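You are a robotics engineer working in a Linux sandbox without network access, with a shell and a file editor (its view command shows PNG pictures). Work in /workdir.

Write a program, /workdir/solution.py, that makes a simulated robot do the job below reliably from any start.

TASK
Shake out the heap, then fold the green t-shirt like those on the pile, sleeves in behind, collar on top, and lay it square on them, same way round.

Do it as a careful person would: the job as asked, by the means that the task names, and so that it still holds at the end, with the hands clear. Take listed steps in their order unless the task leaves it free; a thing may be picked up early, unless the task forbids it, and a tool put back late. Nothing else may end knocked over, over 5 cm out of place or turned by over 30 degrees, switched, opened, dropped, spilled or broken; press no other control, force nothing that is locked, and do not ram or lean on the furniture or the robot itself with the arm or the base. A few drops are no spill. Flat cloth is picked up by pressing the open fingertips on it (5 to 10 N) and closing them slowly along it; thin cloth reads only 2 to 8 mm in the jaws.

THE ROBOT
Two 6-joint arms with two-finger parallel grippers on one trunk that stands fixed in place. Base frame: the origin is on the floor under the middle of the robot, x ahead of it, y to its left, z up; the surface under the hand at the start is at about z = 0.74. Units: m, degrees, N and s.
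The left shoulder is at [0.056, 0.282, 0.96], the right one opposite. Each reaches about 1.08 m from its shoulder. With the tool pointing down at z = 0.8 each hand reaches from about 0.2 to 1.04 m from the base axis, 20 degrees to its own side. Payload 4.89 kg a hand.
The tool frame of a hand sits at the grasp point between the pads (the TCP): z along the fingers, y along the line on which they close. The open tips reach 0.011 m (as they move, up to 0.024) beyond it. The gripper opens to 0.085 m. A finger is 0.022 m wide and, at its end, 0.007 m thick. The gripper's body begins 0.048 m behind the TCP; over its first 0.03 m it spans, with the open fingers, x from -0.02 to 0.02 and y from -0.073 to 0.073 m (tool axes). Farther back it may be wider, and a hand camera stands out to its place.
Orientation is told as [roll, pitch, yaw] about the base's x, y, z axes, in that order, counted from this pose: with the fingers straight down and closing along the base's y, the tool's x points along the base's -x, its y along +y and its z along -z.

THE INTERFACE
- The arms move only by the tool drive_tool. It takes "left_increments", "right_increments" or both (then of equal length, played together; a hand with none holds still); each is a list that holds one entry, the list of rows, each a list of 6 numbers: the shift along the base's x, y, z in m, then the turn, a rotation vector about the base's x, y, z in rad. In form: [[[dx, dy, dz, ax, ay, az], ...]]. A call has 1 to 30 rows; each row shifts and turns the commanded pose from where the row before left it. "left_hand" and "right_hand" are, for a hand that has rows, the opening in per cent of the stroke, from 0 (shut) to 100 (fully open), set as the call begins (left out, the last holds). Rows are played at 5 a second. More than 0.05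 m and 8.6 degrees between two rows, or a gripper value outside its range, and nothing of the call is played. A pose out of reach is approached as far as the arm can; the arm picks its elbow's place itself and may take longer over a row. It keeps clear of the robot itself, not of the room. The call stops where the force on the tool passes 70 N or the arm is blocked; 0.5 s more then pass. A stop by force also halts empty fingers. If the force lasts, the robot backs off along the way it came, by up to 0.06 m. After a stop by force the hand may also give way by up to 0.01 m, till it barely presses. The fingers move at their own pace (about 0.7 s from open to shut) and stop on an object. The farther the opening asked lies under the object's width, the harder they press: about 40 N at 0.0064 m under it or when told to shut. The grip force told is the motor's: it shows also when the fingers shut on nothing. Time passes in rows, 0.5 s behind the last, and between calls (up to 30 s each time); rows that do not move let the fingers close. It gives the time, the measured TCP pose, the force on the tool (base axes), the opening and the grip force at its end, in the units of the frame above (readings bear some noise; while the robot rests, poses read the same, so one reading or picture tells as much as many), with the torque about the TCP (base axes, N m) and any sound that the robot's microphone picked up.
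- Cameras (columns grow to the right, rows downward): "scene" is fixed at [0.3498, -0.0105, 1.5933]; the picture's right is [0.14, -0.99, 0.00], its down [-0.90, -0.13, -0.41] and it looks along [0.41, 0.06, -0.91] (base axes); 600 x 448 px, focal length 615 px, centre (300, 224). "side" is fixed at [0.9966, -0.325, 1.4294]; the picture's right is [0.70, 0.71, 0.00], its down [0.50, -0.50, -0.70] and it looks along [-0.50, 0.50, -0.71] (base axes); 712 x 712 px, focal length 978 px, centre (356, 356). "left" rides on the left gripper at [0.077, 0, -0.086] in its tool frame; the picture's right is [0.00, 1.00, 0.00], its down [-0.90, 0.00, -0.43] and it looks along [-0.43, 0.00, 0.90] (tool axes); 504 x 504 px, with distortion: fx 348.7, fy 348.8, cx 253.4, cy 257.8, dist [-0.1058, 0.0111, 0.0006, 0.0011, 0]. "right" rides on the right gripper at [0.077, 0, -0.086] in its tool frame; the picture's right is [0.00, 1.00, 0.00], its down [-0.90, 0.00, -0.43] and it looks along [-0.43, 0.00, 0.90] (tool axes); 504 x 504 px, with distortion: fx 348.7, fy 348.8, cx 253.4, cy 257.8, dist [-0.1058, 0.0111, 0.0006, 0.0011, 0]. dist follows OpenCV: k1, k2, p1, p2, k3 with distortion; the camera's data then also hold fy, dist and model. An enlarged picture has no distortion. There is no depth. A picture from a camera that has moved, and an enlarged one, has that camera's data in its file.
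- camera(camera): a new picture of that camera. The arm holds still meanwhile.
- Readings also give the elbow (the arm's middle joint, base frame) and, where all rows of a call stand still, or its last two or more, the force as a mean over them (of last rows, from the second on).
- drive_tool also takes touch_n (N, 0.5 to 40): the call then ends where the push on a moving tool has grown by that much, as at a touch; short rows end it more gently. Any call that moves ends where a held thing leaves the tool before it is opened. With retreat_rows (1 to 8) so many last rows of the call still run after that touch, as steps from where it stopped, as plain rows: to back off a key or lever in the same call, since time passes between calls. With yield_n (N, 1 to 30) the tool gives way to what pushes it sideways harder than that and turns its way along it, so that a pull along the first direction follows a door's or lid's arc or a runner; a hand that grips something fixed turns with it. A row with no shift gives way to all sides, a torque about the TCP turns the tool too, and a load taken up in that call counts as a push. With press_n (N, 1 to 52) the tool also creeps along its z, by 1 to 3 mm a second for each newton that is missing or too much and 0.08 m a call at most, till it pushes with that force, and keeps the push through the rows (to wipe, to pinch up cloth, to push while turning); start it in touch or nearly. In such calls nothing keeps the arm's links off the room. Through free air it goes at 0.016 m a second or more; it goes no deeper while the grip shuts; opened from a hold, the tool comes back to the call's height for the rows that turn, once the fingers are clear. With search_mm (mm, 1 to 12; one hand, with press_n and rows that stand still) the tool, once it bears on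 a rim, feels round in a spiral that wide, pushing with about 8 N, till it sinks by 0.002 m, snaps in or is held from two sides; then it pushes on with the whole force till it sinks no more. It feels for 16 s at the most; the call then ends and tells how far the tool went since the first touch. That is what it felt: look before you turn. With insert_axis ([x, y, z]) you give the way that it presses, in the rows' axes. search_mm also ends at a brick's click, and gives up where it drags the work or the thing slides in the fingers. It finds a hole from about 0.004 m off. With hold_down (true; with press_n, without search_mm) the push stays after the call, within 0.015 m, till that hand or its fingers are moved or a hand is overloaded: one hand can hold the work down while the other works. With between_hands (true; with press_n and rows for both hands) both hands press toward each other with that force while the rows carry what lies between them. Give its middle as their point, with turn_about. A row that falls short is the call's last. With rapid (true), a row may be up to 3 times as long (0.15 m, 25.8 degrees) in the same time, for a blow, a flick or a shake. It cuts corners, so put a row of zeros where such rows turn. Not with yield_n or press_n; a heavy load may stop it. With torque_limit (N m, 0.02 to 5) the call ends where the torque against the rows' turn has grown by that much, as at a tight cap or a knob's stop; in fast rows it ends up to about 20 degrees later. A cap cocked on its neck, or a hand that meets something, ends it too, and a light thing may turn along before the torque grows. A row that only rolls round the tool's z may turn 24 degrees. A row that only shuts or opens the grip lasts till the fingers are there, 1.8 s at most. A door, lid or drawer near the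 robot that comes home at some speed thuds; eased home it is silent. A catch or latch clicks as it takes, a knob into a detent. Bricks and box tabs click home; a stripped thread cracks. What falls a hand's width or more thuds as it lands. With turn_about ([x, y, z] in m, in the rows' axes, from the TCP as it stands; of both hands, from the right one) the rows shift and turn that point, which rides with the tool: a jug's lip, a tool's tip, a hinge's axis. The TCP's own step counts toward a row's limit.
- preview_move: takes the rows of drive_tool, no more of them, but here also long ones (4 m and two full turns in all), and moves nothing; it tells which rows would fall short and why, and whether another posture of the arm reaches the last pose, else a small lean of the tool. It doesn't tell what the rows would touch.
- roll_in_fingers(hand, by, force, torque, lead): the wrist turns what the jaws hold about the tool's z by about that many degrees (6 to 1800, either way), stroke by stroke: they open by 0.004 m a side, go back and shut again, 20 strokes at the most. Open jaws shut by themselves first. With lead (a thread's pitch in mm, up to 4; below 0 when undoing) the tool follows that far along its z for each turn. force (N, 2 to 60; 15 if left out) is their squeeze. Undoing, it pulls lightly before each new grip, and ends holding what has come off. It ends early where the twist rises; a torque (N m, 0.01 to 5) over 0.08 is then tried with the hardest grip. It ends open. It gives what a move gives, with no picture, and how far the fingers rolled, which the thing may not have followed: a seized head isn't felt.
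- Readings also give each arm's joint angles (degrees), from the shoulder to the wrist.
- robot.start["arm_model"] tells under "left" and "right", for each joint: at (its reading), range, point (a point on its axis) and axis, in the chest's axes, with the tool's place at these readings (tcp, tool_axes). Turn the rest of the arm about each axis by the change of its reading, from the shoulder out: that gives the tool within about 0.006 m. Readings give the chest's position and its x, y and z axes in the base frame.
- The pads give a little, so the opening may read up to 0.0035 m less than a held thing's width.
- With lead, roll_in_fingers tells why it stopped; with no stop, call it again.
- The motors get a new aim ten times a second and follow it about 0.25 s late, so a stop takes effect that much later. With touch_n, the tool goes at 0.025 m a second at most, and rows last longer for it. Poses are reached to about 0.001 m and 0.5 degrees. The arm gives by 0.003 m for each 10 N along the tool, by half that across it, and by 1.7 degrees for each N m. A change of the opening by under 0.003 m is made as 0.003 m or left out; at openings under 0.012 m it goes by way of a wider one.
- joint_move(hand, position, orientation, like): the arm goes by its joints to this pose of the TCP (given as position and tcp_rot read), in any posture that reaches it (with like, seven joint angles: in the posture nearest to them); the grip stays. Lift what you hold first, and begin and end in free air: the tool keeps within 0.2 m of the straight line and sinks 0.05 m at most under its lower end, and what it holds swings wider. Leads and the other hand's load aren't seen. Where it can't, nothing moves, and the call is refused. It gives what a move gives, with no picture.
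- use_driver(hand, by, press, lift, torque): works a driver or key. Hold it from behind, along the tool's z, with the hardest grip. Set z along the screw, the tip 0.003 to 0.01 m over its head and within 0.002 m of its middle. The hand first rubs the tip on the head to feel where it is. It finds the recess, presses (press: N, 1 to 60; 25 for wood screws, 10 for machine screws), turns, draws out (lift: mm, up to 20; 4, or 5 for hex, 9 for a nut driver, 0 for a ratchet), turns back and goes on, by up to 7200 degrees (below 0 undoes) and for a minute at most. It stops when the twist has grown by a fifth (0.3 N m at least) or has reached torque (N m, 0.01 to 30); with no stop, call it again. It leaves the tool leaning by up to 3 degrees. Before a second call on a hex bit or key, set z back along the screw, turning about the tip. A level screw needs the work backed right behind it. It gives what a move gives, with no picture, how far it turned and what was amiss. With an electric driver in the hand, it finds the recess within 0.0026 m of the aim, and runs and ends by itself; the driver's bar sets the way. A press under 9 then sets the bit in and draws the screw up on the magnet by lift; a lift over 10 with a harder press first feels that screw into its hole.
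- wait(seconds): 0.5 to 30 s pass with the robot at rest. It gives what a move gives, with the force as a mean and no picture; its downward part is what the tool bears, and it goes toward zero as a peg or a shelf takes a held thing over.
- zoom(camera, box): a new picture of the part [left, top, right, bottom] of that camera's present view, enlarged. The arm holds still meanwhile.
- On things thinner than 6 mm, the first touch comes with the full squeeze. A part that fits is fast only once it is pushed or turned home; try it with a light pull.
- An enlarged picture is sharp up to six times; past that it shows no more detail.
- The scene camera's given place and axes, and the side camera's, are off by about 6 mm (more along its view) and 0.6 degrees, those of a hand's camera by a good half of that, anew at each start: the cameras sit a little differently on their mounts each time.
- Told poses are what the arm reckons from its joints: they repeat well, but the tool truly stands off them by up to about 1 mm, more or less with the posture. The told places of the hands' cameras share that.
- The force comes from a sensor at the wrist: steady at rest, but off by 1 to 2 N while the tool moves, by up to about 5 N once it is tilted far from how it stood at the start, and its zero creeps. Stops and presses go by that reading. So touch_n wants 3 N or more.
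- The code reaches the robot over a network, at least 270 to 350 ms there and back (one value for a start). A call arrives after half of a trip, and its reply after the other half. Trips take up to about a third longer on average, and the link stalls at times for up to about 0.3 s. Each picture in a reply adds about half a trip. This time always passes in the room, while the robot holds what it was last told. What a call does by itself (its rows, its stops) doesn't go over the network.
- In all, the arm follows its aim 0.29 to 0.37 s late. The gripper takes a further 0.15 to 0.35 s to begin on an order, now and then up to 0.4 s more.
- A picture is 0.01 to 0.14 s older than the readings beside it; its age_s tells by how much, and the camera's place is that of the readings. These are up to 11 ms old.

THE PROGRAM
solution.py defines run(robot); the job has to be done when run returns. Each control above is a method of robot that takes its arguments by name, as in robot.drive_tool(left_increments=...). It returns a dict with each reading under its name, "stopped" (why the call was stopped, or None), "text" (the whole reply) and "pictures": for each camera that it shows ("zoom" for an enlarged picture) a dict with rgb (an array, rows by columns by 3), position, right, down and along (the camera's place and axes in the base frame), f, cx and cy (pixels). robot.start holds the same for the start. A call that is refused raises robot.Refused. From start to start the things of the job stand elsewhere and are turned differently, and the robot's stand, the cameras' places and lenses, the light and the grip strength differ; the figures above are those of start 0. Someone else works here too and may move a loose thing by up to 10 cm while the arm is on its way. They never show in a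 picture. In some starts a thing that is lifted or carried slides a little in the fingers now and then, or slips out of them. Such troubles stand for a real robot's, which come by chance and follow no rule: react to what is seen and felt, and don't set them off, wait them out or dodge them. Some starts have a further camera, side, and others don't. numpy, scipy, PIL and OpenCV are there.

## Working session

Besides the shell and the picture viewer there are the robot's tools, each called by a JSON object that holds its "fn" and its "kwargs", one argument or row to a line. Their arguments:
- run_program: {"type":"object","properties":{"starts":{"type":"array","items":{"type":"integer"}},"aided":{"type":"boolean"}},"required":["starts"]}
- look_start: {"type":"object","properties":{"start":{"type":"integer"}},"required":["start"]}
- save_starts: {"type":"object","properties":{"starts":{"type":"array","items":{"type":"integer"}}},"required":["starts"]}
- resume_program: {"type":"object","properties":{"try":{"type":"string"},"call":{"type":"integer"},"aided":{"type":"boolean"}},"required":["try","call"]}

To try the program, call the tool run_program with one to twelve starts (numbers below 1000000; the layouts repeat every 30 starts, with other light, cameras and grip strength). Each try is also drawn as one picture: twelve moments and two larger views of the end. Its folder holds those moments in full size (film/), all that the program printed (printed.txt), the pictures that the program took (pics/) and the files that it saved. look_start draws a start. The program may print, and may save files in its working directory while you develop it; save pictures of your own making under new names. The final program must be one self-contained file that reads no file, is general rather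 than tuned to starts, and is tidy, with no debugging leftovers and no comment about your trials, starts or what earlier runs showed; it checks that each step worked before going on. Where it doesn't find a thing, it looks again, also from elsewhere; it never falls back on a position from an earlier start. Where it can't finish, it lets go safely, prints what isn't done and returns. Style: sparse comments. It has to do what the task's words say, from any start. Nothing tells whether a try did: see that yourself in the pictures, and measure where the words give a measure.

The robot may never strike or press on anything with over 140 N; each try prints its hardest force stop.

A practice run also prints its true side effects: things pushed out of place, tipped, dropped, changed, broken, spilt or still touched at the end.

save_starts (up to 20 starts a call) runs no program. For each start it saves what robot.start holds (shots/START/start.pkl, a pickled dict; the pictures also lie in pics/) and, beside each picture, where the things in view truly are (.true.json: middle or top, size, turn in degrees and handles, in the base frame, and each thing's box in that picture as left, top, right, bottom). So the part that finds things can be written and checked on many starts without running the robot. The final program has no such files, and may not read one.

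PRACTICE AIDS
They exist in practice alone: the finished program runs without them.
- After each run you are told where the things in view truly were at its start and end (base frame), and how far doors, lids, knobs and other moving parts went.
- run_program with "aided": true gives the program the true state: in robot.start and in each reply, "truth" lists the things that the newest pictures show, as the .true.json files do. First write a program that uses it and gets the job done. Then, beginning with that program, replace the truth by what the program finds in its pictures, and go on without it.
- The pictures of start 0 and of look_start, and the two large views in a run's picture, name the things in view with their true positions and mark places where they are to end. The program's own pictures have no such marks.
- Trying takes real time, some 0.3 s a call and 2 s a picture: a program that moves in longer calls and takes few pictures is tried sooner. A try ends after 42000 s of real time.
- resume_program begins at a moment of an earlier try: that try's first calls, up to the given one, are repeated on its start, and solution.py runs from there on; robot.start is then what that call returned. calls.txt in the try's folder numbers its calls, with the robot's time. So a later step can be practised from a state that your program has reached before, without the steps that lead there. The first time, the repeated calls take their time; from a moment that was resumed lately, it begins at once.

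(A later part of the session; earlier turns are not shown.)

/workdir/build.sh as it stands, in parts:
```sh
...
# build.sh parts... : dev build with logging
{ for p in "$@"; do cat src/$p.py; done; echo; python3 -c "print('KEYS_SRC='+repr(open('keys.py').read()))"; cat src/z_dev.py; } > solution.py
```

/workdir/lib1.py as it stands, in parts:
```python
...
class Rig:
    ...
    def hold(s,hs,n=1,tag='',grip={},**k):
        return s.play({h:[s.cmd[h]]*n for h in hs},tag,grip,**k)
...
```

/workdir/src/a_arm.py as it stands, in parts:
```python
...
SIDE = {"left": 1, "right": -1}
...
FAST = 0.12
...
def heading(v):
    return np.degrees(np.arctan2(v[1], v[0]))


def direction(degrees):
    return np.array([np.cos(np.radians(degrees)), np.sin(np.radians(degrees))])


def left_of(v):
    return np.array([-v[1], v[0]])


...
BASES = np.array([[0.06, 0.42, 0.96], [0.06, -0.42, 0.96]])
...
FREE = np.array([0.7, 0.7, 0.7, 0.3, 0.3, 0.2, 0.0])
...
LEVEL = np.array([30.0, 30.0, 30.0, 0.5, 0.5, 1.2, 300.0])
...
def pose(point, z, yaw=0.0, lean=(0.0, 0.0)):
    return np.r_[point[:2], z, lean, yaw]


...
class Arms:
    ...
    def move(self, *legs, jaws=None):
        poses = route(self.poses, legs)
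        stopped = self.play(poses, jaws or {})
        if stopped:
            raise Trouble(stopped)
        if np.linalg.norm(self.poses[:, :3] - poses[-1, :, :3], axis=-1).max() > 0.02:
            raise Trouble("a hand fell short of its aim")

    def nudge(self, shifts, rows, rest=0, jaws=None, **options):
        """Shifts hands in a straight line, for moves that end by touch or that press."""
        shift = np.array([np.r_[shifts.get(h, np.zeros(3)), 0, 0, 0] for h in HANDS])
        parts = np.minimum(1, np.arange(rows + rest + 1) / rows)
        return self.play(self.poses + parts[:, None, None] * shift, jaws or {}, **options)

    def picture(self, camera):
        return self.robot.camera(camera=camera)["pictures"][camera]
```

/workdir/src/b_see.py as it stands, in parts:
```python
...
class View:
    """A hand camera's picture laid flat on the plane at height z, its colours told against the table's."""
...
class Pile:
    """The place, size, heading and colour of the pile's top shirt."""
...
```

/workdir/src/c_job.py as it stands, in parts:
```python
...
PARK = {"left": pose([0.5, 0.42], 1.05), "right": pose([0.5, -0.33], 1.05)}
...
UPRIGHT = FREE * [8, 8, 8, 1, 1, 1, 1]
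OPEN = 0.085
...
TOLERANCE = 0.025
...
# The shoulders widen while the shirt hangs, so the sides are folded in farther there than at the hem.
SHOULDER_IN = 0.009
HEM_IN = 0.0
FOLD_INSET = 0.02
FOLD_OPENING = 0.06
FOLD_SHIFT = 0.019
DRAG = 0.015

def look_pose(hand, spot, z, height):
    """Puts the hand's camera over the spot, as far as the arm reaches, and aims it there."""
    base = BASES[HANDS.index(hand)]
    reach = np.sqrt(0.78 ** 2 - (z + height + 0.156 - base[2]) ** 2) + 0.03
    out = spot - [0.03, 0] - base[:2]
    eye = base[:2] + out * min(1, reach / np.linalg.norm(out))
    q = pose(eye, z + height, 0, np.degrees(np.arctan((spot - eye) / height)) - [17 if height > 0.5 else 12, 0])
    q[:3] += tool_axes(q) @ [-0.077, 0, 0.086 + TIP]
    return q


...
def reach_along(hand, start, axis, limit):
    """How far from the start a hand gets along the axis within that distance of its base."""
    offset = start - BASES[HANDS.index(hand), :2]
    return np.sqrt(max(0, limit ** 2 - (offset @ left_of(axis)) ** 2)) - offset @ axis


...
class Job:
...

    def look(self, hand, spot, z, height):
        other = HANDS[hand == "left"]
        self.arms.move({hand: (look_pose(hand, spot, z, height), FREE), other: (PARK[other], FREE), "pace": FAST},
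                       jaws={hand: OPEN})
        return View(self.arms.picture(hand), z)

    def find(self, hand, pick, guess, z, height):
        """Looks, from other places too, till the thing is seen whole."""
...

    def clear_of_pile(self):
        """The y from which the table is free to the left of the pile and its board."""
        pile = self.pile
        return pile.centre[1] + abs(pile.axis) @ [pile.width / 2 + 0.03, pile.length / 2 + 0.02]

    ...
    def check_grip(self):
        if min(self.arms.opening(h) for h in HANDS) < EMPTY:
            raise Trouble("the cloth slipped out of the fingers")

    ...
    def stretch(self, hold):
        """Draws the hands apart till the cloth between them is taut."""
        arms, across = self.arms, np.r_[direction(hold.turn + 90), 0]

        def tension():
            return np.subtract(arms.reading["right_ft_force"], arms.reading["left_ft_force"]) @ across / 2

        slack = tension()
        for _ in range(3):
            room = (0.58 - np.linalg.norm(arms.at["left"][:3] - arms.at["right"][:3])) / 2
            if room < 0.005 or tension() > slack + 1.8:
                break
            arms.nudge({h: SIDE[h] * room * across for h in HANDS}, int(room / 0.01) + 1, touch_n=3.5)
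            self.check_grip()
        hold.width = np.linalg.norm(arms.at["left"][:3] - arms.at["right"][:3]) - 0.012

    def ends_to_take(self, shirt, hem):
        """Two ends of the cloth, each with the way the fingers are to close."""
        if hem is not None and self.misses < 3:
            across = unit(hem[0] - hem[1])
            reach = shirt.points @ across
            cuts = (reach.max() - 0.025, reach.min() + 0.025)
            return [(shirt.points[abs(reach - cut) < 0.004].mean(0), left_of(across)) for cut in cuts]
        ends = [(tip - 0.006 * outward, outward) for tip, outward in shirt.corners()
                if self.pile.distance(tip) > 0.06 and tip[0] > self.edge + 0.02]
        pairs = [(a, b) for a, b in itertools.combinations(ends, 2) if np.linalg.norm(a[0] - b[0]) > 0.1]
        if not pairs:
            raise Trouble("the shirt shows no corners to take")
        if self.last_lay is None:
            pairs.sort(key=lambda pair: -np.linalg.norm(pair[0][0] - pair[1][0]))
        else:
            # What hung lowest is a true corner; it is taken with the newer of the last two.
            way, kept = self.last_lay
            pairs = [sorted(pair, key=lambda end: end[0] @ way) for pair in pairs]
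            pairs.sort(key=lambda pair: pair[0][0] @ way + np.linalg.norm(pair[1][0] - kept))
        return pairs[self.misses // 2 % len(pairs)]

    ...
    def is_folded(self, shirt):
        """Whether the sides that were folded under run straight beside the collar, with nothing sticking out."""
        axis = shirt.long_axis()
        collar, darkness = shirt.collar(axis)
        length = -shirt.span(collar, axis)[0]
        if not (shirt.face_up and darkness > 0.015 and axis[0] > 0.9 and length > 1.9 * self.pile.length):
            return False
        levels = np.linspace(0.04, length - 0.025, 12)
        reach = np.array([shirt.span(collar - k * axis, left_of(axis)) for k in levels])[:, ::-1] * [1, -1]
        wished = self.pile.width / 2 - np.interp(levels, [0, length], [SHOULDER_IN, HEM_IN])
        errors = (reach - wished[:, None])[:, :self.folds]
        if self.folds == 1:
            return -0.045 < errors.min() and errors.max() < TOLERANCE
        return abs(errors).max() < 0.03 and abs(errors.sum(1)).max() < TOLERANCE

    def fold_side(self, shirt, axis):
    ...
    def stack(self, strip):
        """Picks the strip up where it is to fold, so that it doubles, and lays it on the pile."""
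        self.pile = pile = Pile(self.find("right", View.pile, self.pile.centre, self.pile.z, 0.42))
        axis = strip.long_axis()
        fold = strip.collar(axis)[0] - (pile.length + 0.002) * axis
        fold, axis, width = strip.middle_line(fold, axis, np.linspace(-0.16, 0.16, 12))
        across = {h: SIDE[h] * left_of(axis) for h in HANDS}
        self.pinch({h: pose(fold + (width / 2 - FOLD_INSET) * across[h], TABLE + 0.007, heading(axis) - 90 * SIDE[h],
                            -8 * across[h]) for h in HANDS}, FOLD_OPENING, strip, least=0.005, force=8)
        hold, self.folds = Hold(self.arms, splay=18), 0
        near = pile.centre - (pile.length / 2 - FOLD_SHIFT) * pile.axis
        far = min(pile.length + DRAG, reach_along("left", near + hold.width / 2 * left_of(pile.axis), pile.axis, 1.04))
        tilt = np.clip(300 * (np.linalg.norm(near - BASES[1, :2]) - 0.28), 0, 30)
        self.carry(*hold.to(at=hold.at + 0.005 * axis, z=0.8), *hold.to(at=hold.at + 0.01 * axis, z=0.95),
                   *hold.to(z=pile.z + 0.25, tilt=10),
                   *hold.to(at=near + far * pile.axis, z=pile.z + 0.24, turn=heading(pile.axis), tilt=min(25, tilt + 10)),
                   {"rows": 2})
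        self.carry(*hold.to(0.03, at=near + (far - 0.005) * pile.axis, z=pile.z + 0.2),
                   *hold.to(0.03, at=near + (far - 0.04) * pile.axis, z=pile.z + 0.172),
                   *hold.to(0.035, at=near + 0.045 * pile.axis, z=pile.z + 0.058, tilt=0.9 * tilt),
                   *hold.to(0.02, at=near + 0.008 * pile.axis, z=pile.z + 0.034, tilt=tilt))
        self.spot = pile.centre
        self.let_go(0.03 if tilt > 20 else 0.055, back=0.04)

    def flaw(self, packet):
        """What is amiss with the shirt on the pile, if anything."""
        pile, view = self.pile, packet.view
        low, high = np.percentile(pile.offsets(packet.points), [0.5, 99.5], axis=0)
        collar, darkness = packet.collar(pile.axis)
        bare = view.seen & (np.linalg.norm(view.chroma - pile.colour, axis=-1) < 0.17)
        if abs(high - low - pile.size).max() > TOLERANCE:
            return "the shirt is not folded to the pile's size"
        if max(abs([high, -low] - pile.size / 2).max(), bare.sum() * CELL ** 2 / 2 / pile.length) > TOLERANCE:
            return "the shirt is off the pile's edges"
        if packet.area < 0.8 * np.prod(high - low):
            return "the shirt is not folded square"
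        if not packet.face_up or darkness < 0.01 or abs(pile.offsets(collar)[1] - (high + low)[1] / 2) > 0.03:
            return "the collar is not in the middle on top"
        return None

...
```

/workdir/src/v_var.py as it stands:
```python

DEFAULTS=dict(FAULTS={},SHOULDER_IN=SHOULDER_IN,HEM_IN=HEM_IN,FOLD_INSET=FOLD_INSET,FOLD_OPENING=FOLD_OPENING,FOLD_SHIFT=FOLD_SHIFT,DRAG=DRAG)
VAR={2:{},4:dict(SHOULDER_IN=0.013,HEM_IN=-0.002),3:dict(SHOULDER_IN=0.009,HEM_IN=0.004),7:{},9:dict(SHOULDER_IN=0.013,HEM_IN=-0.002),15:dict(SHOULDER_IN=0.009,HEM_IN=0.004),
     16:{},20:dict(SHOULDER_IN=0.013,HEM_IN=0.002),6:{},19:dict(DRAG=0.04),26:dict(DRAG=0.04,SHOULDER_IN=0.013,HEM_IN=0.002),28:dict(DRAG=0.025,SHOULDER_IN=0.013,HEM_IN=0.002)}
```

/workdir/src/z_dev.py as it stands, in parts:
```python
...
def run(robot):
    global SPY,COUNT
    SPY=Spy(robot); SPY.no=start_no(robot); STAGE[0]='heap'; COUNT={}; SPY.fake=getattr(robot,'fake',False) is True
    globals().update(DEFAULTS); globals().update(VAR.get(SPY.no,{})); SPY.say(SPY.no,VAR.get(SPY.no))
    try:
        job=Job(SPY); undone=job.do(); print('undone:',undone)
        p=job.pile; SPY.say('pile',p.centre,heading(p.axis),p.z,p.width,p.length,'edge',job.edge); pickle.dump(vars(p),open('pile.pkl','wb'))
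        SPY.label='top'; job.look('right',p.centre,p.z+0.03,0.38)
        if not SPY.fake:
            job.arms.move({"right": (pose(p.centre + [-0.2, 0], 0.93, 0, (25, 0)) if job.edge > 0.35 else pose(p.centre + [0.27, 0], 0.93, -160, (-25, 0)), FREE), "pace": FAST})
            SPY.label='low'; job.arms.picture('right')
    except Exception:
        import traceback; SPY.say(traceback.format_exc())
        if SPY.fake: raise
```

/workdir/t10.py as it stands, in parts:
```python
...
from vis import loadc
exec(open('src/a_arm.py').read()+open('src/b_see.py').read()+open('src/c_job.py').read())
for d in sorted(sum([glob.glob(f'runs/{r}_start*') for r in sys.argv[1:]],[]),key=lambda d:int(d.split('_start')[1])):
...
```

```bash
cd /workdir && cp -r src src_013 && python3 - <<'E'
s=open('src/c_job.py').read()
def rep(a,b):
    global s
    assert s.count(a)==1,a
    s=s.replace(a,b)
rep('''def look_pose(hand, spot, z, height):''','''def look_pose(hand, spot, z, height, yaw):''')
rep('''    out = spot - [0.03, 0] - base[:2]
''','''    out = spot - 0.03 * direction(yaw) - base[:2]
''')
rep('''    q = pose(eye, z + height, 0, np.degrees(np.arctan((spot - eye) / height)) - [17 if height > 0.5 else 12, 0])
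''','''    lean = np.degrees(np.arctan((spot - eye) / height)) - (17 if height > 0.5 else 12) * direction(yaw)
    q = pose(eye, z + height, yaw, lean)
''')
rep('''    def look(self, hand, spot, z, height):
        other = HANDS[hand == "left"]
        self.arms.move({hand: (look_pose(hand, spot, z, height), FREE), other: (PARK[other], FREE), "pace": FAST},
                       jaws={hand: OPEN})
''','''    def look(self, hand, spot, z, height, yaw=0):
        other = HANDS[hand == "left"]
        self.arms.move({hand: (look_pose(hand, spot, z, height, yaw), FREE), other: (PARK[other], FREE), "pace": FAST},
                       jaws={hand: OPEN})
''')
rep('''    def clear_of_pile(self):''','''    def locate_pile(self):
        """Finds the pile's place anew, with the camera turned both ways so that its mounting error cancels."""
        top = self.find("right", View.pile, self.pile.centre, self.pile.z, 0.42)
        tops = [self.look("right", top.centre, self.pile.z, 0.4, yaw).pile() for yaw in (-90, 90)]
        self.pile = Pile(top)
        if all(t is not None and t.whole for t in tops):
            self.pile.centre = np.mean([Pile(t).centre for t in tops], 0)
        return self.pile

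    def clear_of_pile(self):''')
rep('''        self.pile = pile = Pile(self.find("right", View.pile, self.pile.centre, self.pile.z, 0.42))
''','''        pile = self.locate_pile()
''')
i=s.index("        arms, across = self.arms, np.r_[direction(hold.turn + 90), 0]"); j=s.index("    def ends_to_take")
s=s[:i]+'''        arms, across = self.arms, np.r_[direction(hold.turn + 90), 0]
        room = max(0, 0.56 - hold.width) / 2
        arms.nudge({h: SIDE[h] * room * across for h in HANDS}, int(room / 0.01) + 1, touch_n=3.3)
        self.check_grip()
        hold.width = np.linalg.norm(arms.at["left"][:3] - arms.at["right"][:3]) - 0.012

'''+s[j:]
rep('''        if self.folds == 1:
            return -0.045 < errors.min() and errors.max() < TOLERANCE
        return abs(errors).max() < 0.03 and abs(errors.sum(1)).max() < TOLERANCE
''','''        return -0.045 < errors.sum(1).min() and errors.sum(1).max() < 0.03 and abs(errors).max() < 0.045
''')
rep('''        near = pile.centre - (pile.length / 2 - FOLD_SHIFT) * pile.axis
        far = min(pile.length + DRAG, reach_along("left", near + hold.width / 2 * left_of(pile.axis), pile.axis, 1.04))
        tilt = np.clip(300 * (np.linalg.norm(near - BASES[1, :2]) - 0.28), 0, 30)
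''','''        tilt = np.clip(300 * (np.linalg.norm(pile.centre - BASES[1, :2]) - 0.365), 0, 30)
        near = pile.centre - (pile.length / 2 - np.interp(tilt, [0, 30], FOLD_SHIFT)) * pile.axis
        far = min(pile.length + DRAG, reach_along("left", near + hold.width / 2 * left_of(pile.axis), pile.axis, 1.04))
''')
rep("FOLD_SHIFT = 0.019","FOLD_SHIFT = (0.021, 0.015)")
rep("SHOULDER_IN = 0.009\nHEM_IN = 0.0\n","SHOULDER_IN = 0.007\nHEM_IN = 0.005\n")
rep('''    def flaw(self, packet):''','''    def square_up(self, half, top, drop=0.0, splay=8, along=0.035, opening=0.063):
        """Pats both sides of the folded shirt inward."""
        pile = self.pile

        def leg(out, height, weight, pace):
            return {h: (pose(pile.centre + along * pile.axis + (out + 0.011) * across, top + height,
                             heading(pile.axis) - 90 * SIDE[h], -splay * across), weight)
                    for h in HANDS for across in [SIDE[h] * left_of(pile.axis)]} | {"pace": pace}

        clear = pile.width / 2 + 0.045
        self.arms.move(leg(clear, 0.13, FREE, FAST), jaws={h: opening for h in HANDS})
        self.arms.move(leg(clear, drop, LEVEL, 0.05), leg(half + drop + 0.001, drop, LEVEL, 0.014), leg(half, 0, LEVEL, 0.01),
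                       {"rows": 1})
        self.arms.move(leg(clear - 0.015, 0.003, LEVEL, 0.02), leg(clear, 0.13, UPRIGHT, 0.07))

    def flaw(self, packet):''')
open('src/c_job.py','w').write(s)
s=open('src/z_dev.py').read()
i=s.index("        SPY.label='top'; job.look"); j=s.index("    except Exception:\n        import traceback")
s=s[:i]+'''        SPY.label='top0'; job.look('right',p.centre,p.z+0.03,0.38)
        for i,k in enumerate(PUSH):
            job.square_up(top=0.79,**k); SPY.label='top%d'%(i+1); job.look('right',p.centre,p.z+0.03,0.38)
        if not SPY.fake:
            job.arms.move({"right": (pose(p.centre + [-0.2, 0], 0.93, 0, (25, 0)) if job.edge > 0.35 else pose(p.centre + [0.27, 0], 0.93, -160, (-25, 0)), FREE), "pace": FAST})
            SPY.label='low'; job.arms.picture('right')
'''+s[j:]
open('src/z_dev.py','w').write(s)
open('src/v_var.py','w').write('''
_A=[dict(half=0.074),dict(half=0.060)]
_B=[dict(half=0.074,drop=0.015),dict(half=0.060,drop=0.015)]
_C=[dict(half=0.074,splay=28),dict(half=0.060,splay=28)]
DEFAULTS=dict(FAULTS={},PUSH=_A,SHOULDER_IN=SHOULDER_IN,HEM_IN=HEM_IN,FOLD_INSET=FOLD_INSET,FOLD_OPENING=FOLD_OPENING,FOLD_SHIFT=FOLD_SHIFT,DRAG=DRAG)
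VAR={25:dict(PUSH=_A),27:dict(PUSH=_B),29:dict(PUSH=_C),23:dict(PUSH=_A),11:dict(PUSH=_B),18:dict(PUSH=_C),
     5:dict(PUSH=_A),24:dict(PUSH=_B),26:dict(PUSH=_C),15:dict(PUSH=_A),4:dict(PUSH=_B),13:dict(PUSH=_C)}
''')
E
./build.sh a_arm b_see c_job v_var && export OMP_NUM_THREADS=1 && (timeout 570 python3 dry4.py 25 27 29 23 11 18 3 1 > /tmp/d1.txt 2>&1 & timeout 570 python3 dry4.py 5 24 26 15 4 13 16 8 > /tmp/d2.txt 2>&1; wait); cat /tmp/d1.txt /tmp/d2.txt; for n in 3 11 5 25 18; do grep -E "square_up|locate" /tmp/dry/$n/log.txt | head -10 | cut -c1-170; done
```

```text
25 t 137 calls 81 cpu 6.1 up.flat.half.strip.done  [] ['FLAW None size [-3. -6.] edges [-4. -6.  1. -0.]', 'PRINT undone: None']
27 t 137 calls 81 cpu 6.1 up.flat.half.strip.done  [] ['FLAW None size [-3. -6.] edges [-4. -6.  1. -0.]', 'PRINT undone: None']
29 t 137 calls 81 cpu 6.0 up.flat.half.strip.done  [] ['FLAW None size [-3. -6.] edges [-4. -6.  1. -0.]', 'PRINT undone: None']
23 t 140 calls 85 cpu 6.4 up.flat.half.strip.done  [] ['FLAW None size [-3. -6.] edges [-4. -6.  1. -0.]', 'PRINT undone: None']
11 t 142 calls 85 cpu 6.8 up.flat.half.strip.done  [] ['FLAW None size [-5. -7.] edges [-5. -6.  1. -1.]', 'PRINT undone: None']
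18 t 139 calls 83 cpu 6.6 up.flat.half.strip.done  [] ['FLAW None size [-4. -5.] edges [-4. -5.  1.  1.]', 'PRINT undone: None']
3 t 163 calls 98 cpu 8.0 down.up.flat.half.strip.done  [] ['FLAW None size [-7. -6.] edges [-6. -6. -1.  0.]', 'PRINT undone: None']
1 t 163 calls 98 cpu 7.9 down.up.flat.half.strip.done  [] ['FLAW None size [-4. -5.] edges [-5. -6.  1.  1.]', 'PRINT undone: None']
5 t 141 calls 85 cpu 6.5 up.flat.half.strip.done  [] ['FLAW None size [-4. -6.] edges [ 1. -6. -5.  0.]', 'PRINT undone: None']
24 t 142 calls 85 cpu 7.0 up.flat.half.strip.done  [] ['FLAW None size [-4. -6.] edges [ 1. -6. -5.  0.]', 'PRINT undone: None']
26 t 141 calls 85 cpu 6.6 up.flat.half.strip.done  [] ['FLAW None size [-5. -6.] edges [ 1. -6. -6.  0.]', 'PRINT undone: None']
15 t 137 calls 81 cpu 5.9 up.flat.half.strip.done  [] ['FLAW None size [-3. -6.] edges [-4. -6.  1.  0.]', 'PRINT undone: None']
4 t 137 calls 81 cpu 6.2 up.flat.half.strip.done  [] ['FLAW None size [-4. -6.] edges [-5. -6.  1.  0.]', 'PRINT undone: None']
13 t 140 calls 85 cpu 6.9 up.flat.half.strip.done  [] ['FLAW None size [-4. -6.] edges [-5. -6.  1. -0.]', 'PRINT undone: None']
16 t 142 calls 85 cpu 7.2 up.flat.half.strip.done  [] ['FLAW None size [-4. -5.] edges [-5. -6.  1.  0.]', 'PRINT undone: None']
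8 t 163 calls 98 cpu 8.0 down.up.flat.half.strip.done  [] ['FLAW None size [-4. -6.] edges [-5. -6.  1. -0.]', 'PRINT undone: None']
70 stack.locate_pile n=4 t=115.0 r=6 | [0.5, 0.42, 1.05, 0, 0, 0] F[0, 0, 0] op85.0 | [0.815, -0.246, 1.09, -2, 2, 0] F[0, 0, 0] op85.0 
71 cam c23_locate_pile_right 
72 stack.locate_pile n=7 t=117.8 r=6 | [0.5, 0.42, 1.05, 0, 0, 0] F[0, 0, 0] op85.0 | [0.767, -0.283, 1.061, 10, 11, -90] F[0, 0, 0] op85.0 
73 cam c24_locate_pile_right 
74 stack.locate_pile n=13 t=121.8 r=6 | [0.5, 0.42, 1.05, 0, 0, 0] F[0, 0, 0] op85.0 | [0.775, -0.214, 1.065, 8, -6, 90] F[0, 0, 0] op85.0 
75 cam c25_locate_pile_right 
89 square_up n=7 t=146.2 r=8 | [0.845, -0.092, 0.919, 8, -13, -88] F[0, 0, 0] op63.0 | [0.857, -0.378, 0.92, 0, 8, 92] F[0, 0, 0] op63.0 
90 square_up n=8 t=148.8 r=8 | [0.851, -0.151, 0.79, 2, -30, -86] F[0, 0, 0] op63.0 | [0.855, -0.321, 0.79, 0, 8, 92] F[0, 0, 0] op63.0 
91 square_up n=4 t=150.6 r=8 | [0.849, -0.094, 0.92, 6, -19, -86] F[0, 0, 0] op63.0 | [0.857, -0.378, 0.92, 0, 8, 92] F[0, 0, 0] op63.0 
94 square_up n=7 t=155.8 r=8 | [0.845, -0.092, 0.919, 8, -13, -88] F[0, 0, 0] op63.0 | [0.857, -0.378, 0.92, 0, 8, 92] F[0, 0, 0] op63.0 
57 stack.locate_pile n=3 t=93.4 r=5 | [0.5, 0.42, 1.05, 0, 0, 0] F[0, 0, 0] op85.0 | [0.773, -0.148, 1.085, -6, 1, 0] F[0, 0, 0] op85.0 
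58 cam c19_locate_pile_right 
59 stack.locate_pile n=7 t=96.2 r=5 | [0.5, 0.42, 1.05, 0, 0, 0] F[0, 0, 0] op85.0 | [0.724, -0.187, 1.061, 6, 10, -90] F[0, 0, 0] op85.0 
60 cam c20_locate_pile_right 
61 stack.locate_pile n=13 t=100.2 r=5 | [0.5, 0.42, 1.05, 0, 0, 0] F[0, 0, 0] op85.0 | [0.738, -0.116, 1.064, 3, -7, 90] F[0, 0, 0] op85.0 
62 cam c21_locate_pile_right 
76 square_up n=7 t=124.6 r=7 | [0.774, 0.002, 0.92, 1, -8, -84] F[0, 0, 0] op63.0 | [0.802, -0.281, 0.92, -1, 8, 96] F[0, 0, 0] op63.0 
77 square_up n=9 t=127.4 r=7 | [0.779, -0.055, 0.79, 1, -8, -84] F[0, 0, 0] op63.0 | [0.796, -0.224, 0.79, -1, 8, 96] F[0, 0, 0] op63.0 
78 square_up n=4 t=129.2 r=7 | [0.774, 0.002, 0.92, 1, -8, -84] F[0, 0, 0] op63.0 | [0.802, -0.281, 0.92, -1, 8, 96] F[0, 0, 0] op63.0 
81 square_up n=7 t=134.4 r=7 | [0.774, 0.002, 0.92, 1, -8, -84] F[0, 0, 0] op63.0 | [0.802, -0.281, 0.92, -1, 8, 96] F[0, 0, 0] op63.0 
57 stack.locate_pile n=4 t=92.6 r=5 | [0.5, 0.42, 1.05, 0, 0, 0] F[0, 0, 0] op85.0 | [0.398, -0.368, 1.082, -8, 0, 0] F[0, 0, 0] op85.0 
58 cam c19_locate_pile_right 
59 stack.locate_pile n=6 t=95.2 r=5 | [0.5, 0.42, 1.05, 0, 0, 0] F[0, 0, 0] op85.0 | [0.367, -0.399, 1.063, 0, 8, -90] F[0, 0, 0] op85.0 
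60 cam c20_locate_pile_right 
61 stack.locate_pile n=13 t=99.2 r=5 | [0.5, 0.42, 1.05, 0, 0, 0] F[0, 0, 0] op85.0 | [0.367, -0.336, 1.063, 0, -8, 90] F[0, 0, 0] op85.0 
62 cam c21_locate_pile_right 
76 square_up n=7 t=123.8 r=6 | [0.378, -0.222, 0.92, 1, -8, -80] F[0, 0, 0] op63.0 | [0.425, -0.502, 0.92, -1, 8, 100] F[0, 0, 0] op63.0 
77 square_up n=8 t=126.4 r=6 | [0.387, -0.278, 0.79, 3, -20, -82] F[0, 0, 0] op63.0 | [0.416, -0.446, 0.79, -1, 8, 100] F[0, 0, 0] op63.0 
78 square_up n=4 t=128.2 r=6 | [0.378, -0.222, 0.92, 1, -9, -81] F[0, 0, 0] op63.0 | [0.425, -0.502, 0.92, -1, 8, 100] F[0, 0, 0] op63.0 
81 square_up n=7 t=133.4 r=6 | [0.378, -0.222, 0.92, 1, -8, -80] F[0, 0, 0] op63.0 | [0.425, -0.502, 0.92, -1, 8, 100] F[0, 0, 0] op63.0 
53 stack.locate_pile n=4 t=88.6 r=4 | [0.5, 0.42, 1.05, 0, 0, 0] F[0, 0, 0] op85.0 | [0.683, -0.334, 1.082, -8, 0, 0] F[0, 0, 0] op85.0 
54 cam c17_locate_pile_right 
55 stack.locate_pile n=6 t=91.2 r=4 | [0.5, 0.42, 1.05, 0, 0, 0] F[0, 0, 0] op85.0 | [0.652, -0.365, 1.063, 0, 8, -90] F[0, 0, 0] op85.0 
56 cam c18_locate_pile_right 
57 stack.locate_pile n=13 t=95.2 r=4 | [0.5, 0.42, 1.05, 0, 0, 0] F[0, 0, 0] op85.0 | [0.652, -0.302, 1.063, 0, -8, 90] F[0, 0, 0] op85.0 
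58 cam c19_locate_pile_right 
72 square_up n=7 t=120.0 r=6 | [0.658, -0.188, 0.92, 2, -8, -78] F[0, 0, 0] op63.0 | [0.715, -0.466, 0.92, -2, 8, 102] F[0, 0, 0] op63.0 
73 square_up n=8 t=122.6 r=6 | [0.669, -0.243, 0.79, 2, -8, -78] F[0, 0, 0] op63.0 | [0.703, -0.41, 0.79, -2, 8, 102] F[0, 0, 0] op63.0 
74 square_up n=4 t=124.4 r=6 | [0.658, -0.188, 0.92, 2, -8, -78] F[0, 0, 0] op63.0 | [0.715, -0.466, 0.92, -2, 8, 102] F[0, 0, 0] op63.0 
77 square_up n=7 t=129.6 r=6 | [0.658, -0.188, 0.92, 2, -8, -78] F[0, 0, 0] op63.0 | [0.715, -0.466, 0.92, -2, 8, 102] F[0, 0, 0] op63.0 
55 stack.locate_pile n=4 t=90.8 r=5 | [0.5, 0.42, 1.05, 0, 0, 0] F[0, 0, 0] op85.0 | [0.75, -0.245, 1.082, -8, 0, 0] F[0, 0, 0] op85.0 
56 cam c18_locate_pile_right 
57 stack.locate_pile n=6 t=93.4 r=5 | [0.5, 0.42, 1.05, 0, 0, 0] F[0, 0, 0] op85.0 | [0.718, -0.277, 1.062, 0, 8, -90] F[0, 0, 0] op85.0 
58 cam c19_locate_pile_right 
59 stack.locate_pile n=13 t=97.4 r=5 | [0.5, 0.42, 1.05, 0, 0, 0] F[0, 0, 0] op85.0 | [0.718, -0.213, 1.062, 0, -8, 90] F[0, 0, 0] op85.0 
60 cam c20_locate_pile_right 
74 square_up n=7 t=121.8 r=6 | [0.754, -0.103, 0.92, 0, -28, -90] F[0, 0, 0] op63.0 | [0.752, -0.388, 0.92, 0, 28, 90] F[0, 0, 0] op63.0 
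75 square_up n=8 t=124.4 r=6 | [0.754, -0.16, 0.79, 0, -28, -90] F[0, 0, 0] op63.0 | [0.753, -0.33, 0.79, 0, 28, 90] F[0, 0, 0] op63.0 
76 square_up n=4 t=126.2 r=6 | [0.754, -0.103, 0.92, 0, -28, -90] F[0, 0, 0] op63.0 | [0.752, -0.388, 0.92, 0, 28, 90] F[0, 0, 0] op63.0 
79 square_up n=7 t=131.4 r=6 | [0.754, -0.103, 0.92, 0, -28, -90] F[0, 0, 0] op63.0 | [0.752, -0.388, 0.92, 0, 28, 90] F[0, 0, 0] op63.0 
```

{"fn": "run_program", "kwargs": {
  "starts": [25,27,29,23,11,18,5,24,26,15,4,13],
  "aided": true
}}

```text
start 25: the program ran to its end; ended at 181 s after 85 calls; force stops 0; side effects: none; picture: runs/014_start25/film.png
truly, at the start (base frame, m): green t-shirt middle [0.697, 0.061, 0.772], its own corners (two of the hem, then the upper outer ends) [[0.776, 0.065, 0.741], [0.704, 0.056, 0.741], [0.648, 0.159, 0.741], [0.752, -0.016, 0.741]], the middle of its top edge [0.613, 0.083, 0.745], 20% lying open; folded blue t-shirt middle [0.649, -0.332, 0.779], turned -79.0 degrees; folded yellow t-shirt middle [0.66, -0.319, 0.758], turned -81.0 degrees; linen board middle [0.653, -0.326, 0.744], turned -80.0 degrees
truly, at the end (base frame, m): green t-shirt middle [0.643, -0.333, 0.805], its own corners (two of the hem, then the upper outer ends) [[0.748, -0.273, 0.804], [0.767, -0.363, 0.801], [0.683, -0.332, 0.802], [0.688, -0.319, 0.795]], the middle of its top edge [0.741, -0.314, 0.8], 24% lying open; folded blue t-shirt middle [0.649, -0.332, 0.779], turned -79.0 degrees; folded yellow t-shirt middle [0.66, -0.319, 0.758], turned -81.0 degrees; linen board middle [0.653, -0.326, 0.744], turned -80.0 degrees
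undone: None

start 27: the program ran to its end; ended at 169 s after 83 calls; force stops 0; side effects: none; picture: runs/014_start27/film.png
truly, at the start (base frame, m): green t-shirt middle [0.697, 0.061, 0.772], its own corners (two of the hem, then the upper outer ends) [[0.776, 0.065, 0.741], [0.704, 0.056, 0.741], [0.648, 0.159, 0.741], [0.752, -0.016, 0.741]], the middle of its top edge [0.613, 0.083, 0.745], 20% lying open; folded blue t-shirt middle [0.665, -0.335, 0.779], turned -89.0 degrees; folded yellow t-shirt middle [0.675, -0.331, 0.758], turned -91.0 degrees; linen board middle [0.67, -0.33, 0.744], turned -90.0 degrees
truly, at the end (base frame, m): green t-shirt middle [0.661, -0.338, 0.804], its own corners (two of the hem, then the upper outer ends) [[0.76, -0.316, 0.797], [0.762, -0.375, 0.797], [0.703, -0.375, 0.801], [0.672, -0.358, 0.803]], the middle of its top edge [0.768, -0.329, 0.794], 26% lying open; folded blue t-shirt middle [0.665, -0.335, 0.779], turned -89.0 degrees; folded yellow t-shirt middle [0.675, -0.331, 0.758], turned -91.0 degrees; linen board middle [0.67, -0.33, 0.744], turned -90.0 degrees
undone: None

start 29: the program ran to its end; ended at 175 s after 83 calls; force stops 0; side effects: none; picture: runs/014_start29/film.png
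truly, at the start (base frame, m): green t-shirt middle [0.697, 0.061, 0.772], its own corners (two of the hem, then the upper outer ends) [[0.776, 0.065, 0.741], [0.704, 0.056, 0.741], [0.648, 0.159, 0.741], [0.752, -0.016, 0.741]], the middle of its top edge [0.613, 0.083, 0.745], 20% lying open; folded blue t-shirt middle [0.665, -0.335, 0.779], turned -89.0 degrees; folded yellow t-shirt middle [0.675, -0.331, 0.758], turned -91.0 degrees; linen board middle [0.67, -0.33, 0.744], turned -90.0 degrees
truly, at the end (base frame, m): green t-shirt middle [0.664, -0.33, 0.808], its own corners (two of the hem, then the upper outer ends) [[0.751, -0.308, 0.803], [0.756, -0.353, 0.799], [0.7, -0.335, 0.81], [0.694, -0.318, 0.801]], the middle of its top edge [0.758, -0.336, 0.795], 24% lying open; folded blue t-shirt middle [0.664, -0.33, 0.779], turned -88.0 degrees; folded yellow t-shirt middle [0.675, -0.33, 0.758], turned -91.0 degrees; linen board middle [0.67, -0.33, 0.744], turned -90.0 degrees
undone: None

start 23: the program ran to its end; ended at 172 s after 87 calls; force stops 0; side effects: none; picture: runs/014_start23/film.png
truly, at the start (base frame, m): green t-shirt middle [0.747, 0.011, 0.772], its own corners (two of the hem, then the upper outer ends) [[0.826, 0.015, 0.741], [0.754, 0.006, 0.741], [0.698, 0.109, 0.741], [0.802, -0.066, 0.741]], the middle of its top edge [0.663, 0.033, 0.745], 20% lying open; folded blue t-shirt middle [0.715, -0.385, 0.779], turned -89.0 degrees; folded yellow t-shirt middle [0.725, -0.381, 0.758], turned -91.0 degrees; linen board middle [0.72, -0.38, 0.744], turned -90.0 degrees
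truly, at the end (base frame, m): green t-shirt middle [0.699, -0.391, 0.813], its own corners (two of the hem, then the upper outer ends) [[0.766, -0.375, 0.791], [0.749, -0.411, 0.794], [0.728, -0.441, 0.809], [0.717, -0.399, 0.809]], the middle of its top edge [0.805, -0.376, 0.791], 21% lying open; folded blue t-shirt middle [0.715, -0.391, 0.779], turned -89.0 degrees; folded yellow t-shirt middle [0.725, -0.381, 0.758], turned -91.0 degrees; linen board middle [0.72, -0.38, 0.744], turned -90.0 degrees
undone: None

start 11: the program ran to its end; ended at 177 s after 87 calls; force stops 0; side effects: none; picture: runs/014_start11/film.png
truly, at the start (base frame, m): green t-shirt middle [0.847, 0.161, 0.772], its own corners (two of the hem, then the upper outer ends) [[0.926, 0.165, 0.741], [0.854, 0.156, 0.741], [0.798, 0.259, 0.741], [0.902, 0.084, 0.741]], the middle of its top edge [0.763, 0.183, 0.745], 20% lying open; folded blue t-shirt middle [0.75, -0.141, 0.779], turned -85.0 degrees; folded yellow t-shirt middle [0.762, -0.133, 0.758], turned -88.0 degrees; linen board middle [0.755, -0.136, 0.744], turned -86.0 degrees
truly, at the end (base frame, m): green t-shirt middle [0.745, -0.142, 0.805], its own corners (two of the hem, then the upper outer ends) [[0.846, -0.091, 0.798], [0.863, -0.17, 0.798], [0.782, -0.124, 0.796], [0.767, -0.11, 0.814]], the middle of its top edge [0.846, -0.145, 0.798], 25% lying open; folded blue t-shirt middle [0.75, -0.141, 0.779], turned -85.0 degrees; folded yellow t-shirt middle [0.762, -0.133, 0.758], turned -88.0 degrees; linen board middle [0.755, -0.136, 0.744], turned -86.0 degrees
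undone: None

start 18: the program ran to its end; ended at 183 s after 85 calls; force stops 0; side effects: none; picture: runs/014_start18/film.png
truly, at the start (base frame, m): green t-shirt middle [0.797, 0.111, 0.772], its own corners (two of the hem, then the upper outer ends) [[0.876, 0.116, 0.741], [0.804, 0.107, 0.741], [0.748, 0.209, 0.741], [0.852, 0.034, 0.741]], the middle of its top edge [0.713, 0.133, 0.745], 20% lying open; folded blue t-shirt middle [0.716, -0.243, 0.779], turned -91.0 degrees; folded yellow t-shirt middle [0.726, -0.242, 0.758], turned -94.0 degrees; linen board middle [0.722, -0.239, 0.744], turned -93.0 degrees
truly, at the end (base frame, m): green t-shirt middle [0.702, -0.24, 0.808], its own corners (two of the hem, then the upper outer ends) [[0.819, -0.209, 0.795], [0.799, -0.245, 0.803], [0.733, -0.268, 0.816], [0.734, -0.241, 0.797]], the middle of its top edge [0.801, -0.248, 0.805], 23% lying open; folded blue t-shirt middle [0.715, -0.235, 0.779], turned -89.0 degrees; folded yellow t-shirt middle [0.727, -0.236, 0.758], turned -93.0 degrees; linen board middle [0.722, -0.239, 0.744], turned -93.0 degrees
undone: None

start 5: the program ran to its end; ended at 188 s after 90 calls; force stops 0; side effects: none; picture: runs/014_start5/film.png
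truly, at the start (base frame, m): green t-shirt middle [0.447, 0.011, 0.772], its own corners (two of the hem, then the upper outer ends) [[0.526, 0.015, 0.741], [0.454, 0.006, 0.741], [0.398, 0.109, 0.741], [0.502, -0.066, 0.741]], the middle of its top edge [0.363, 0.033, 0.745], 20% lying open; folded blue t-shirt middle [0.364, -0.366, 0.779], turned -81.0 degrees; folded yellow t-shirt middle [0.375, -0.355, 0.758], turned -83.0 degrees; linen board middle [0.368, -0.361, 0.744], turned -82.0 degrees
truly, at the end (base frame, m): green t-shirt middle [0.35, -0.369, 0.807], its own corners (two of the hem, then the upper outer ends) [[0.444, -0.34, 0.798], [0.456, -0.4, 0.798], [0.396, -0.386, 0.816], [0.382, -0.357, 0.808]], the middle of its top edge [0.435, -0.363, 0.791], 23% lying open; folded blue t-shirt middle [0.364, -0.368, 0.779], turned -81.0 degrees; folded yellow t-shirt middle [0.375, -0.356, 0.758], turned -83.0 degrees; linen board middle [0.368, -0.361, 0.744], turned -82.0 degrees
undone: None

start 24: the program ran to its end; ended at 174 s after 89 calls; force stops 0; side effects: none; picture: runs/014_start24/film.png
truly, at the start (base frame, m): green t-shirt middle [0.447, 0.011, 0.772], its own corners (two of the hem, then the upper outer ends) [[0.526, 0.016, 0.741], [0.454, 0.007, 0.741], [0.398, 0.109, 0.741], [0.502, -0.066, 0.741]], the middle of its top edge [0.363, 0.033, 0.745], 20% lying open; folded blue t-shirt middle [0.362, -0.327, 0.779], turned -96.0 degrees; folded yellow t-shirt middle [0.372, -0.33, 0.758], turned -99.0 degrees; linen board middle [0.368, -0.323, 0.744], turned -97.0 degrees
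truly, at the end (base frame, m): green t-shirt middle [0.357, -0.327, 0.806], its own corners (two of the hem, then the upper outer ends) [[0.454, -0.331, 0.795], [0.446, -0.372, 0.799], [0.387, -0.348, 0.814], [0.403, -0.353, 0.806]], the middle of its top edge [0.462, -0.329, 0.792], 24% lying open; folded blue t-shirt middle [0.362, -0.327, 0.779], turned -96.0 degrees; folded yellow t-shirt middle [0.372, -0.33, 0.758], turned -99.0 degrees; linen board middle [0.368, -0.323, 0.744], turned -97.0 degrees
undone: None

start 26: the program ran to its end; ended at 200 s after 89 calls; force stops 0; side effects: none; picture: runs/014_start26/film.png
truly, at the start (base frame, m): green t-shirt middle [0.447, 0.011, 0.772], its own corners (two of the hem, then the upper outer ends) [[0.526, 0.016, 0.741], [0.454, 0.007, 0.741], [0.398, 0.109, 0.741], [0.502, -0.066, 0.741]], the middle of its top edge [0.363, 0.033, 0.745], 20% lying open; folded blue t-shirt middle [0.415, -0.385, 0.779], turned -89.0 degrees; folded yellow t-shirt middle [0.425, -0.38, 0.758], turned -91.0 degrees; linen board middle [0.42, -0.38, 0.744], turned -90.0 degrees
truly, at the end (base frame, m): green t-shirt middle [0.408, -0.383, 0.806], its own corners (two of the hem, then the upper outer ends) [[0.496, -0.346, 0.803], [0.507, -0.426, 0.791], [0.455, -0.412, 0.796], [0.444, -0.368, 0.796]], the middle of its top edge [0.516, -0.374, 0.791], 25% lying open; folded blue t-shirt middle [0.414, -0.38, 0.779], turned -88.0 degrees; folded yellow t-shirt middle [0.425, -0.377, 0.758], turned -91.0 degrees; linen board middle [0.42, -0.38, 0.744], turned -90.0 degrees
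undone: None

start 15: the program ran to its end; ended at 553 s after 255 calls; force stops 0; side effects: none; picture: runs/014_start15/film.png
truly, at the start (base frame, m): green t-shirt middle [0.697, 0.061, 0.772], its own corners (two of the hem, then the upper outer ends) [[0.776, 0.066, 0.741], [0.704, 0.057, 0.741], [0.648, 0.159, 0.741], [0.752, -0.016, 0.741]], the middle of its top edge [0.613, 0.083, 0.745], 20% lying open; folded blue t-shirt middle [0.665, -0.332, 0.779], turned -94.0 degrees; folded yellow t-shirt middle [0.675, -0.332, 0.758], turned -96.0 degrees; linen board middle [0.671, -0.328, 0.744], turned -95.0 degrees
truly, at the end (base frame, m): green t-shirt middle [0.661, -0.335, 0.805], its own corners (two of the hem, then the upper outer ends) [[0.759, -0.323, 0.809], [0.766, -0.362, 0.802], [0.704, -0.359, 0.808], [0.708, -0.339, 0.796]], the middle of its top edge [0.763, -0.335, 0.8], 23% lying open; folded blue t-shirt middle [0.666, -0.332, 0.779], turned -94.0 degrees; folded yellow t-shirt middle [0.676, -0.332, 0.758], turned -96.0 degrees; linen board middle [0.671, -0.328, 0.744], turned -95.0 degrees
Folding it anew: the shirt is off the pile's edges
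undone: None

start 4: the program ran to its end; ended at 178 s after 83 calls; force stops 0; side effects: none; picture: runs/014_start4/film.png
truly, at the start (base frame, m): green t-shirt middle [0.697, 0.061, 0.772], its own corners (two of the hem, then the upper outer ends) [[0.776, 0.065, 0.741], [0.704, 0.056, 0.741], [0.648, 0.159, 0.741], [0.752, -0.016, 0.741]], the middle of its top edge [0.613, 0.083, 0.745], 20% lying open; folded blue t-shirt middle [0.655, -0.331, 0.779], turned -86.0 degrees; folded yellow t-shirt middle [0.667, -0.324, 0.758], turned -89.0 degrees; linen board middle [0.66, -0.326, 0.744], turned -87.0 degrees
truly, at the end (base frame, m): green t-shirt middle [0.65, -0.333, 0.804], its own corners (two of the hem, then the upper outer ends) [[0.735, -0.314, 0.792], [0.755, -0.343, 0.799], [0.691, -0.349, 0.808], [0.677, -0.331, 0.806]], the middle of its top edge [0.744, -0.328, 0.794], 24% lying open; folded blue t-shirt middle [0.655, -0.33, 0.779], turned -86.0 degrees; folded yellow t-shirt middle [0.667, -0.324, 0.758], turned -89.0 degrees; linen board middle [0.66, -0.326, 0.744], turned -87.0 degrees
undone: None

start 13: the program ran to its end; ended at 184 s after 87 calls; force stops 0; side effects: none; picture: runs/014_start13/film.png
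truly, at the start (base frame, m): green t-shirt middle [0.747, 0.011, 0.772], its own corners (two of the hem, then the upper outer ends) [[0.826, 0.016, 0.741], [0.754, 0.007, 0.741], [0.698, 0.109, 0.741], [0.802, -0.066, 0.741]], the middle of its top edge [0.663, 0.033, 0.745], 20% lying open; folded blue t-shirt middle [0.666, -0.383, 0.779], turned -84.0 degrees; folded yellow t-shirt middle [0.678, -0.375, 0.758], turned -87.0 degrees; linen board middle [0.67, -0.378, 0.744], turned -86.0 degrees
truly, at the end (base frame, m): green t-shirt middle [0.66, -0.39, 0.806], its own corners (two of the hem, then the upper outer ends) [[0.759, -0.355, 0.794], [0.771, -0.421, 0.795], [0.699, -0.415, 0.796], [0.689, -0.39, 0.809]], the middle of its top edge [0.765, -0.375, 0.791], 26% lying open; folded blue t-shirt middle [0.665, -0.389, 0.779], turned -85.0 degrees; folded yellow t-shirt middle [0.677, -0.38, 0.758], turned -87.0 degrees; linen board middle [0.67, -0.378, 0.744], turned -86.0 degrees
undone: None
```

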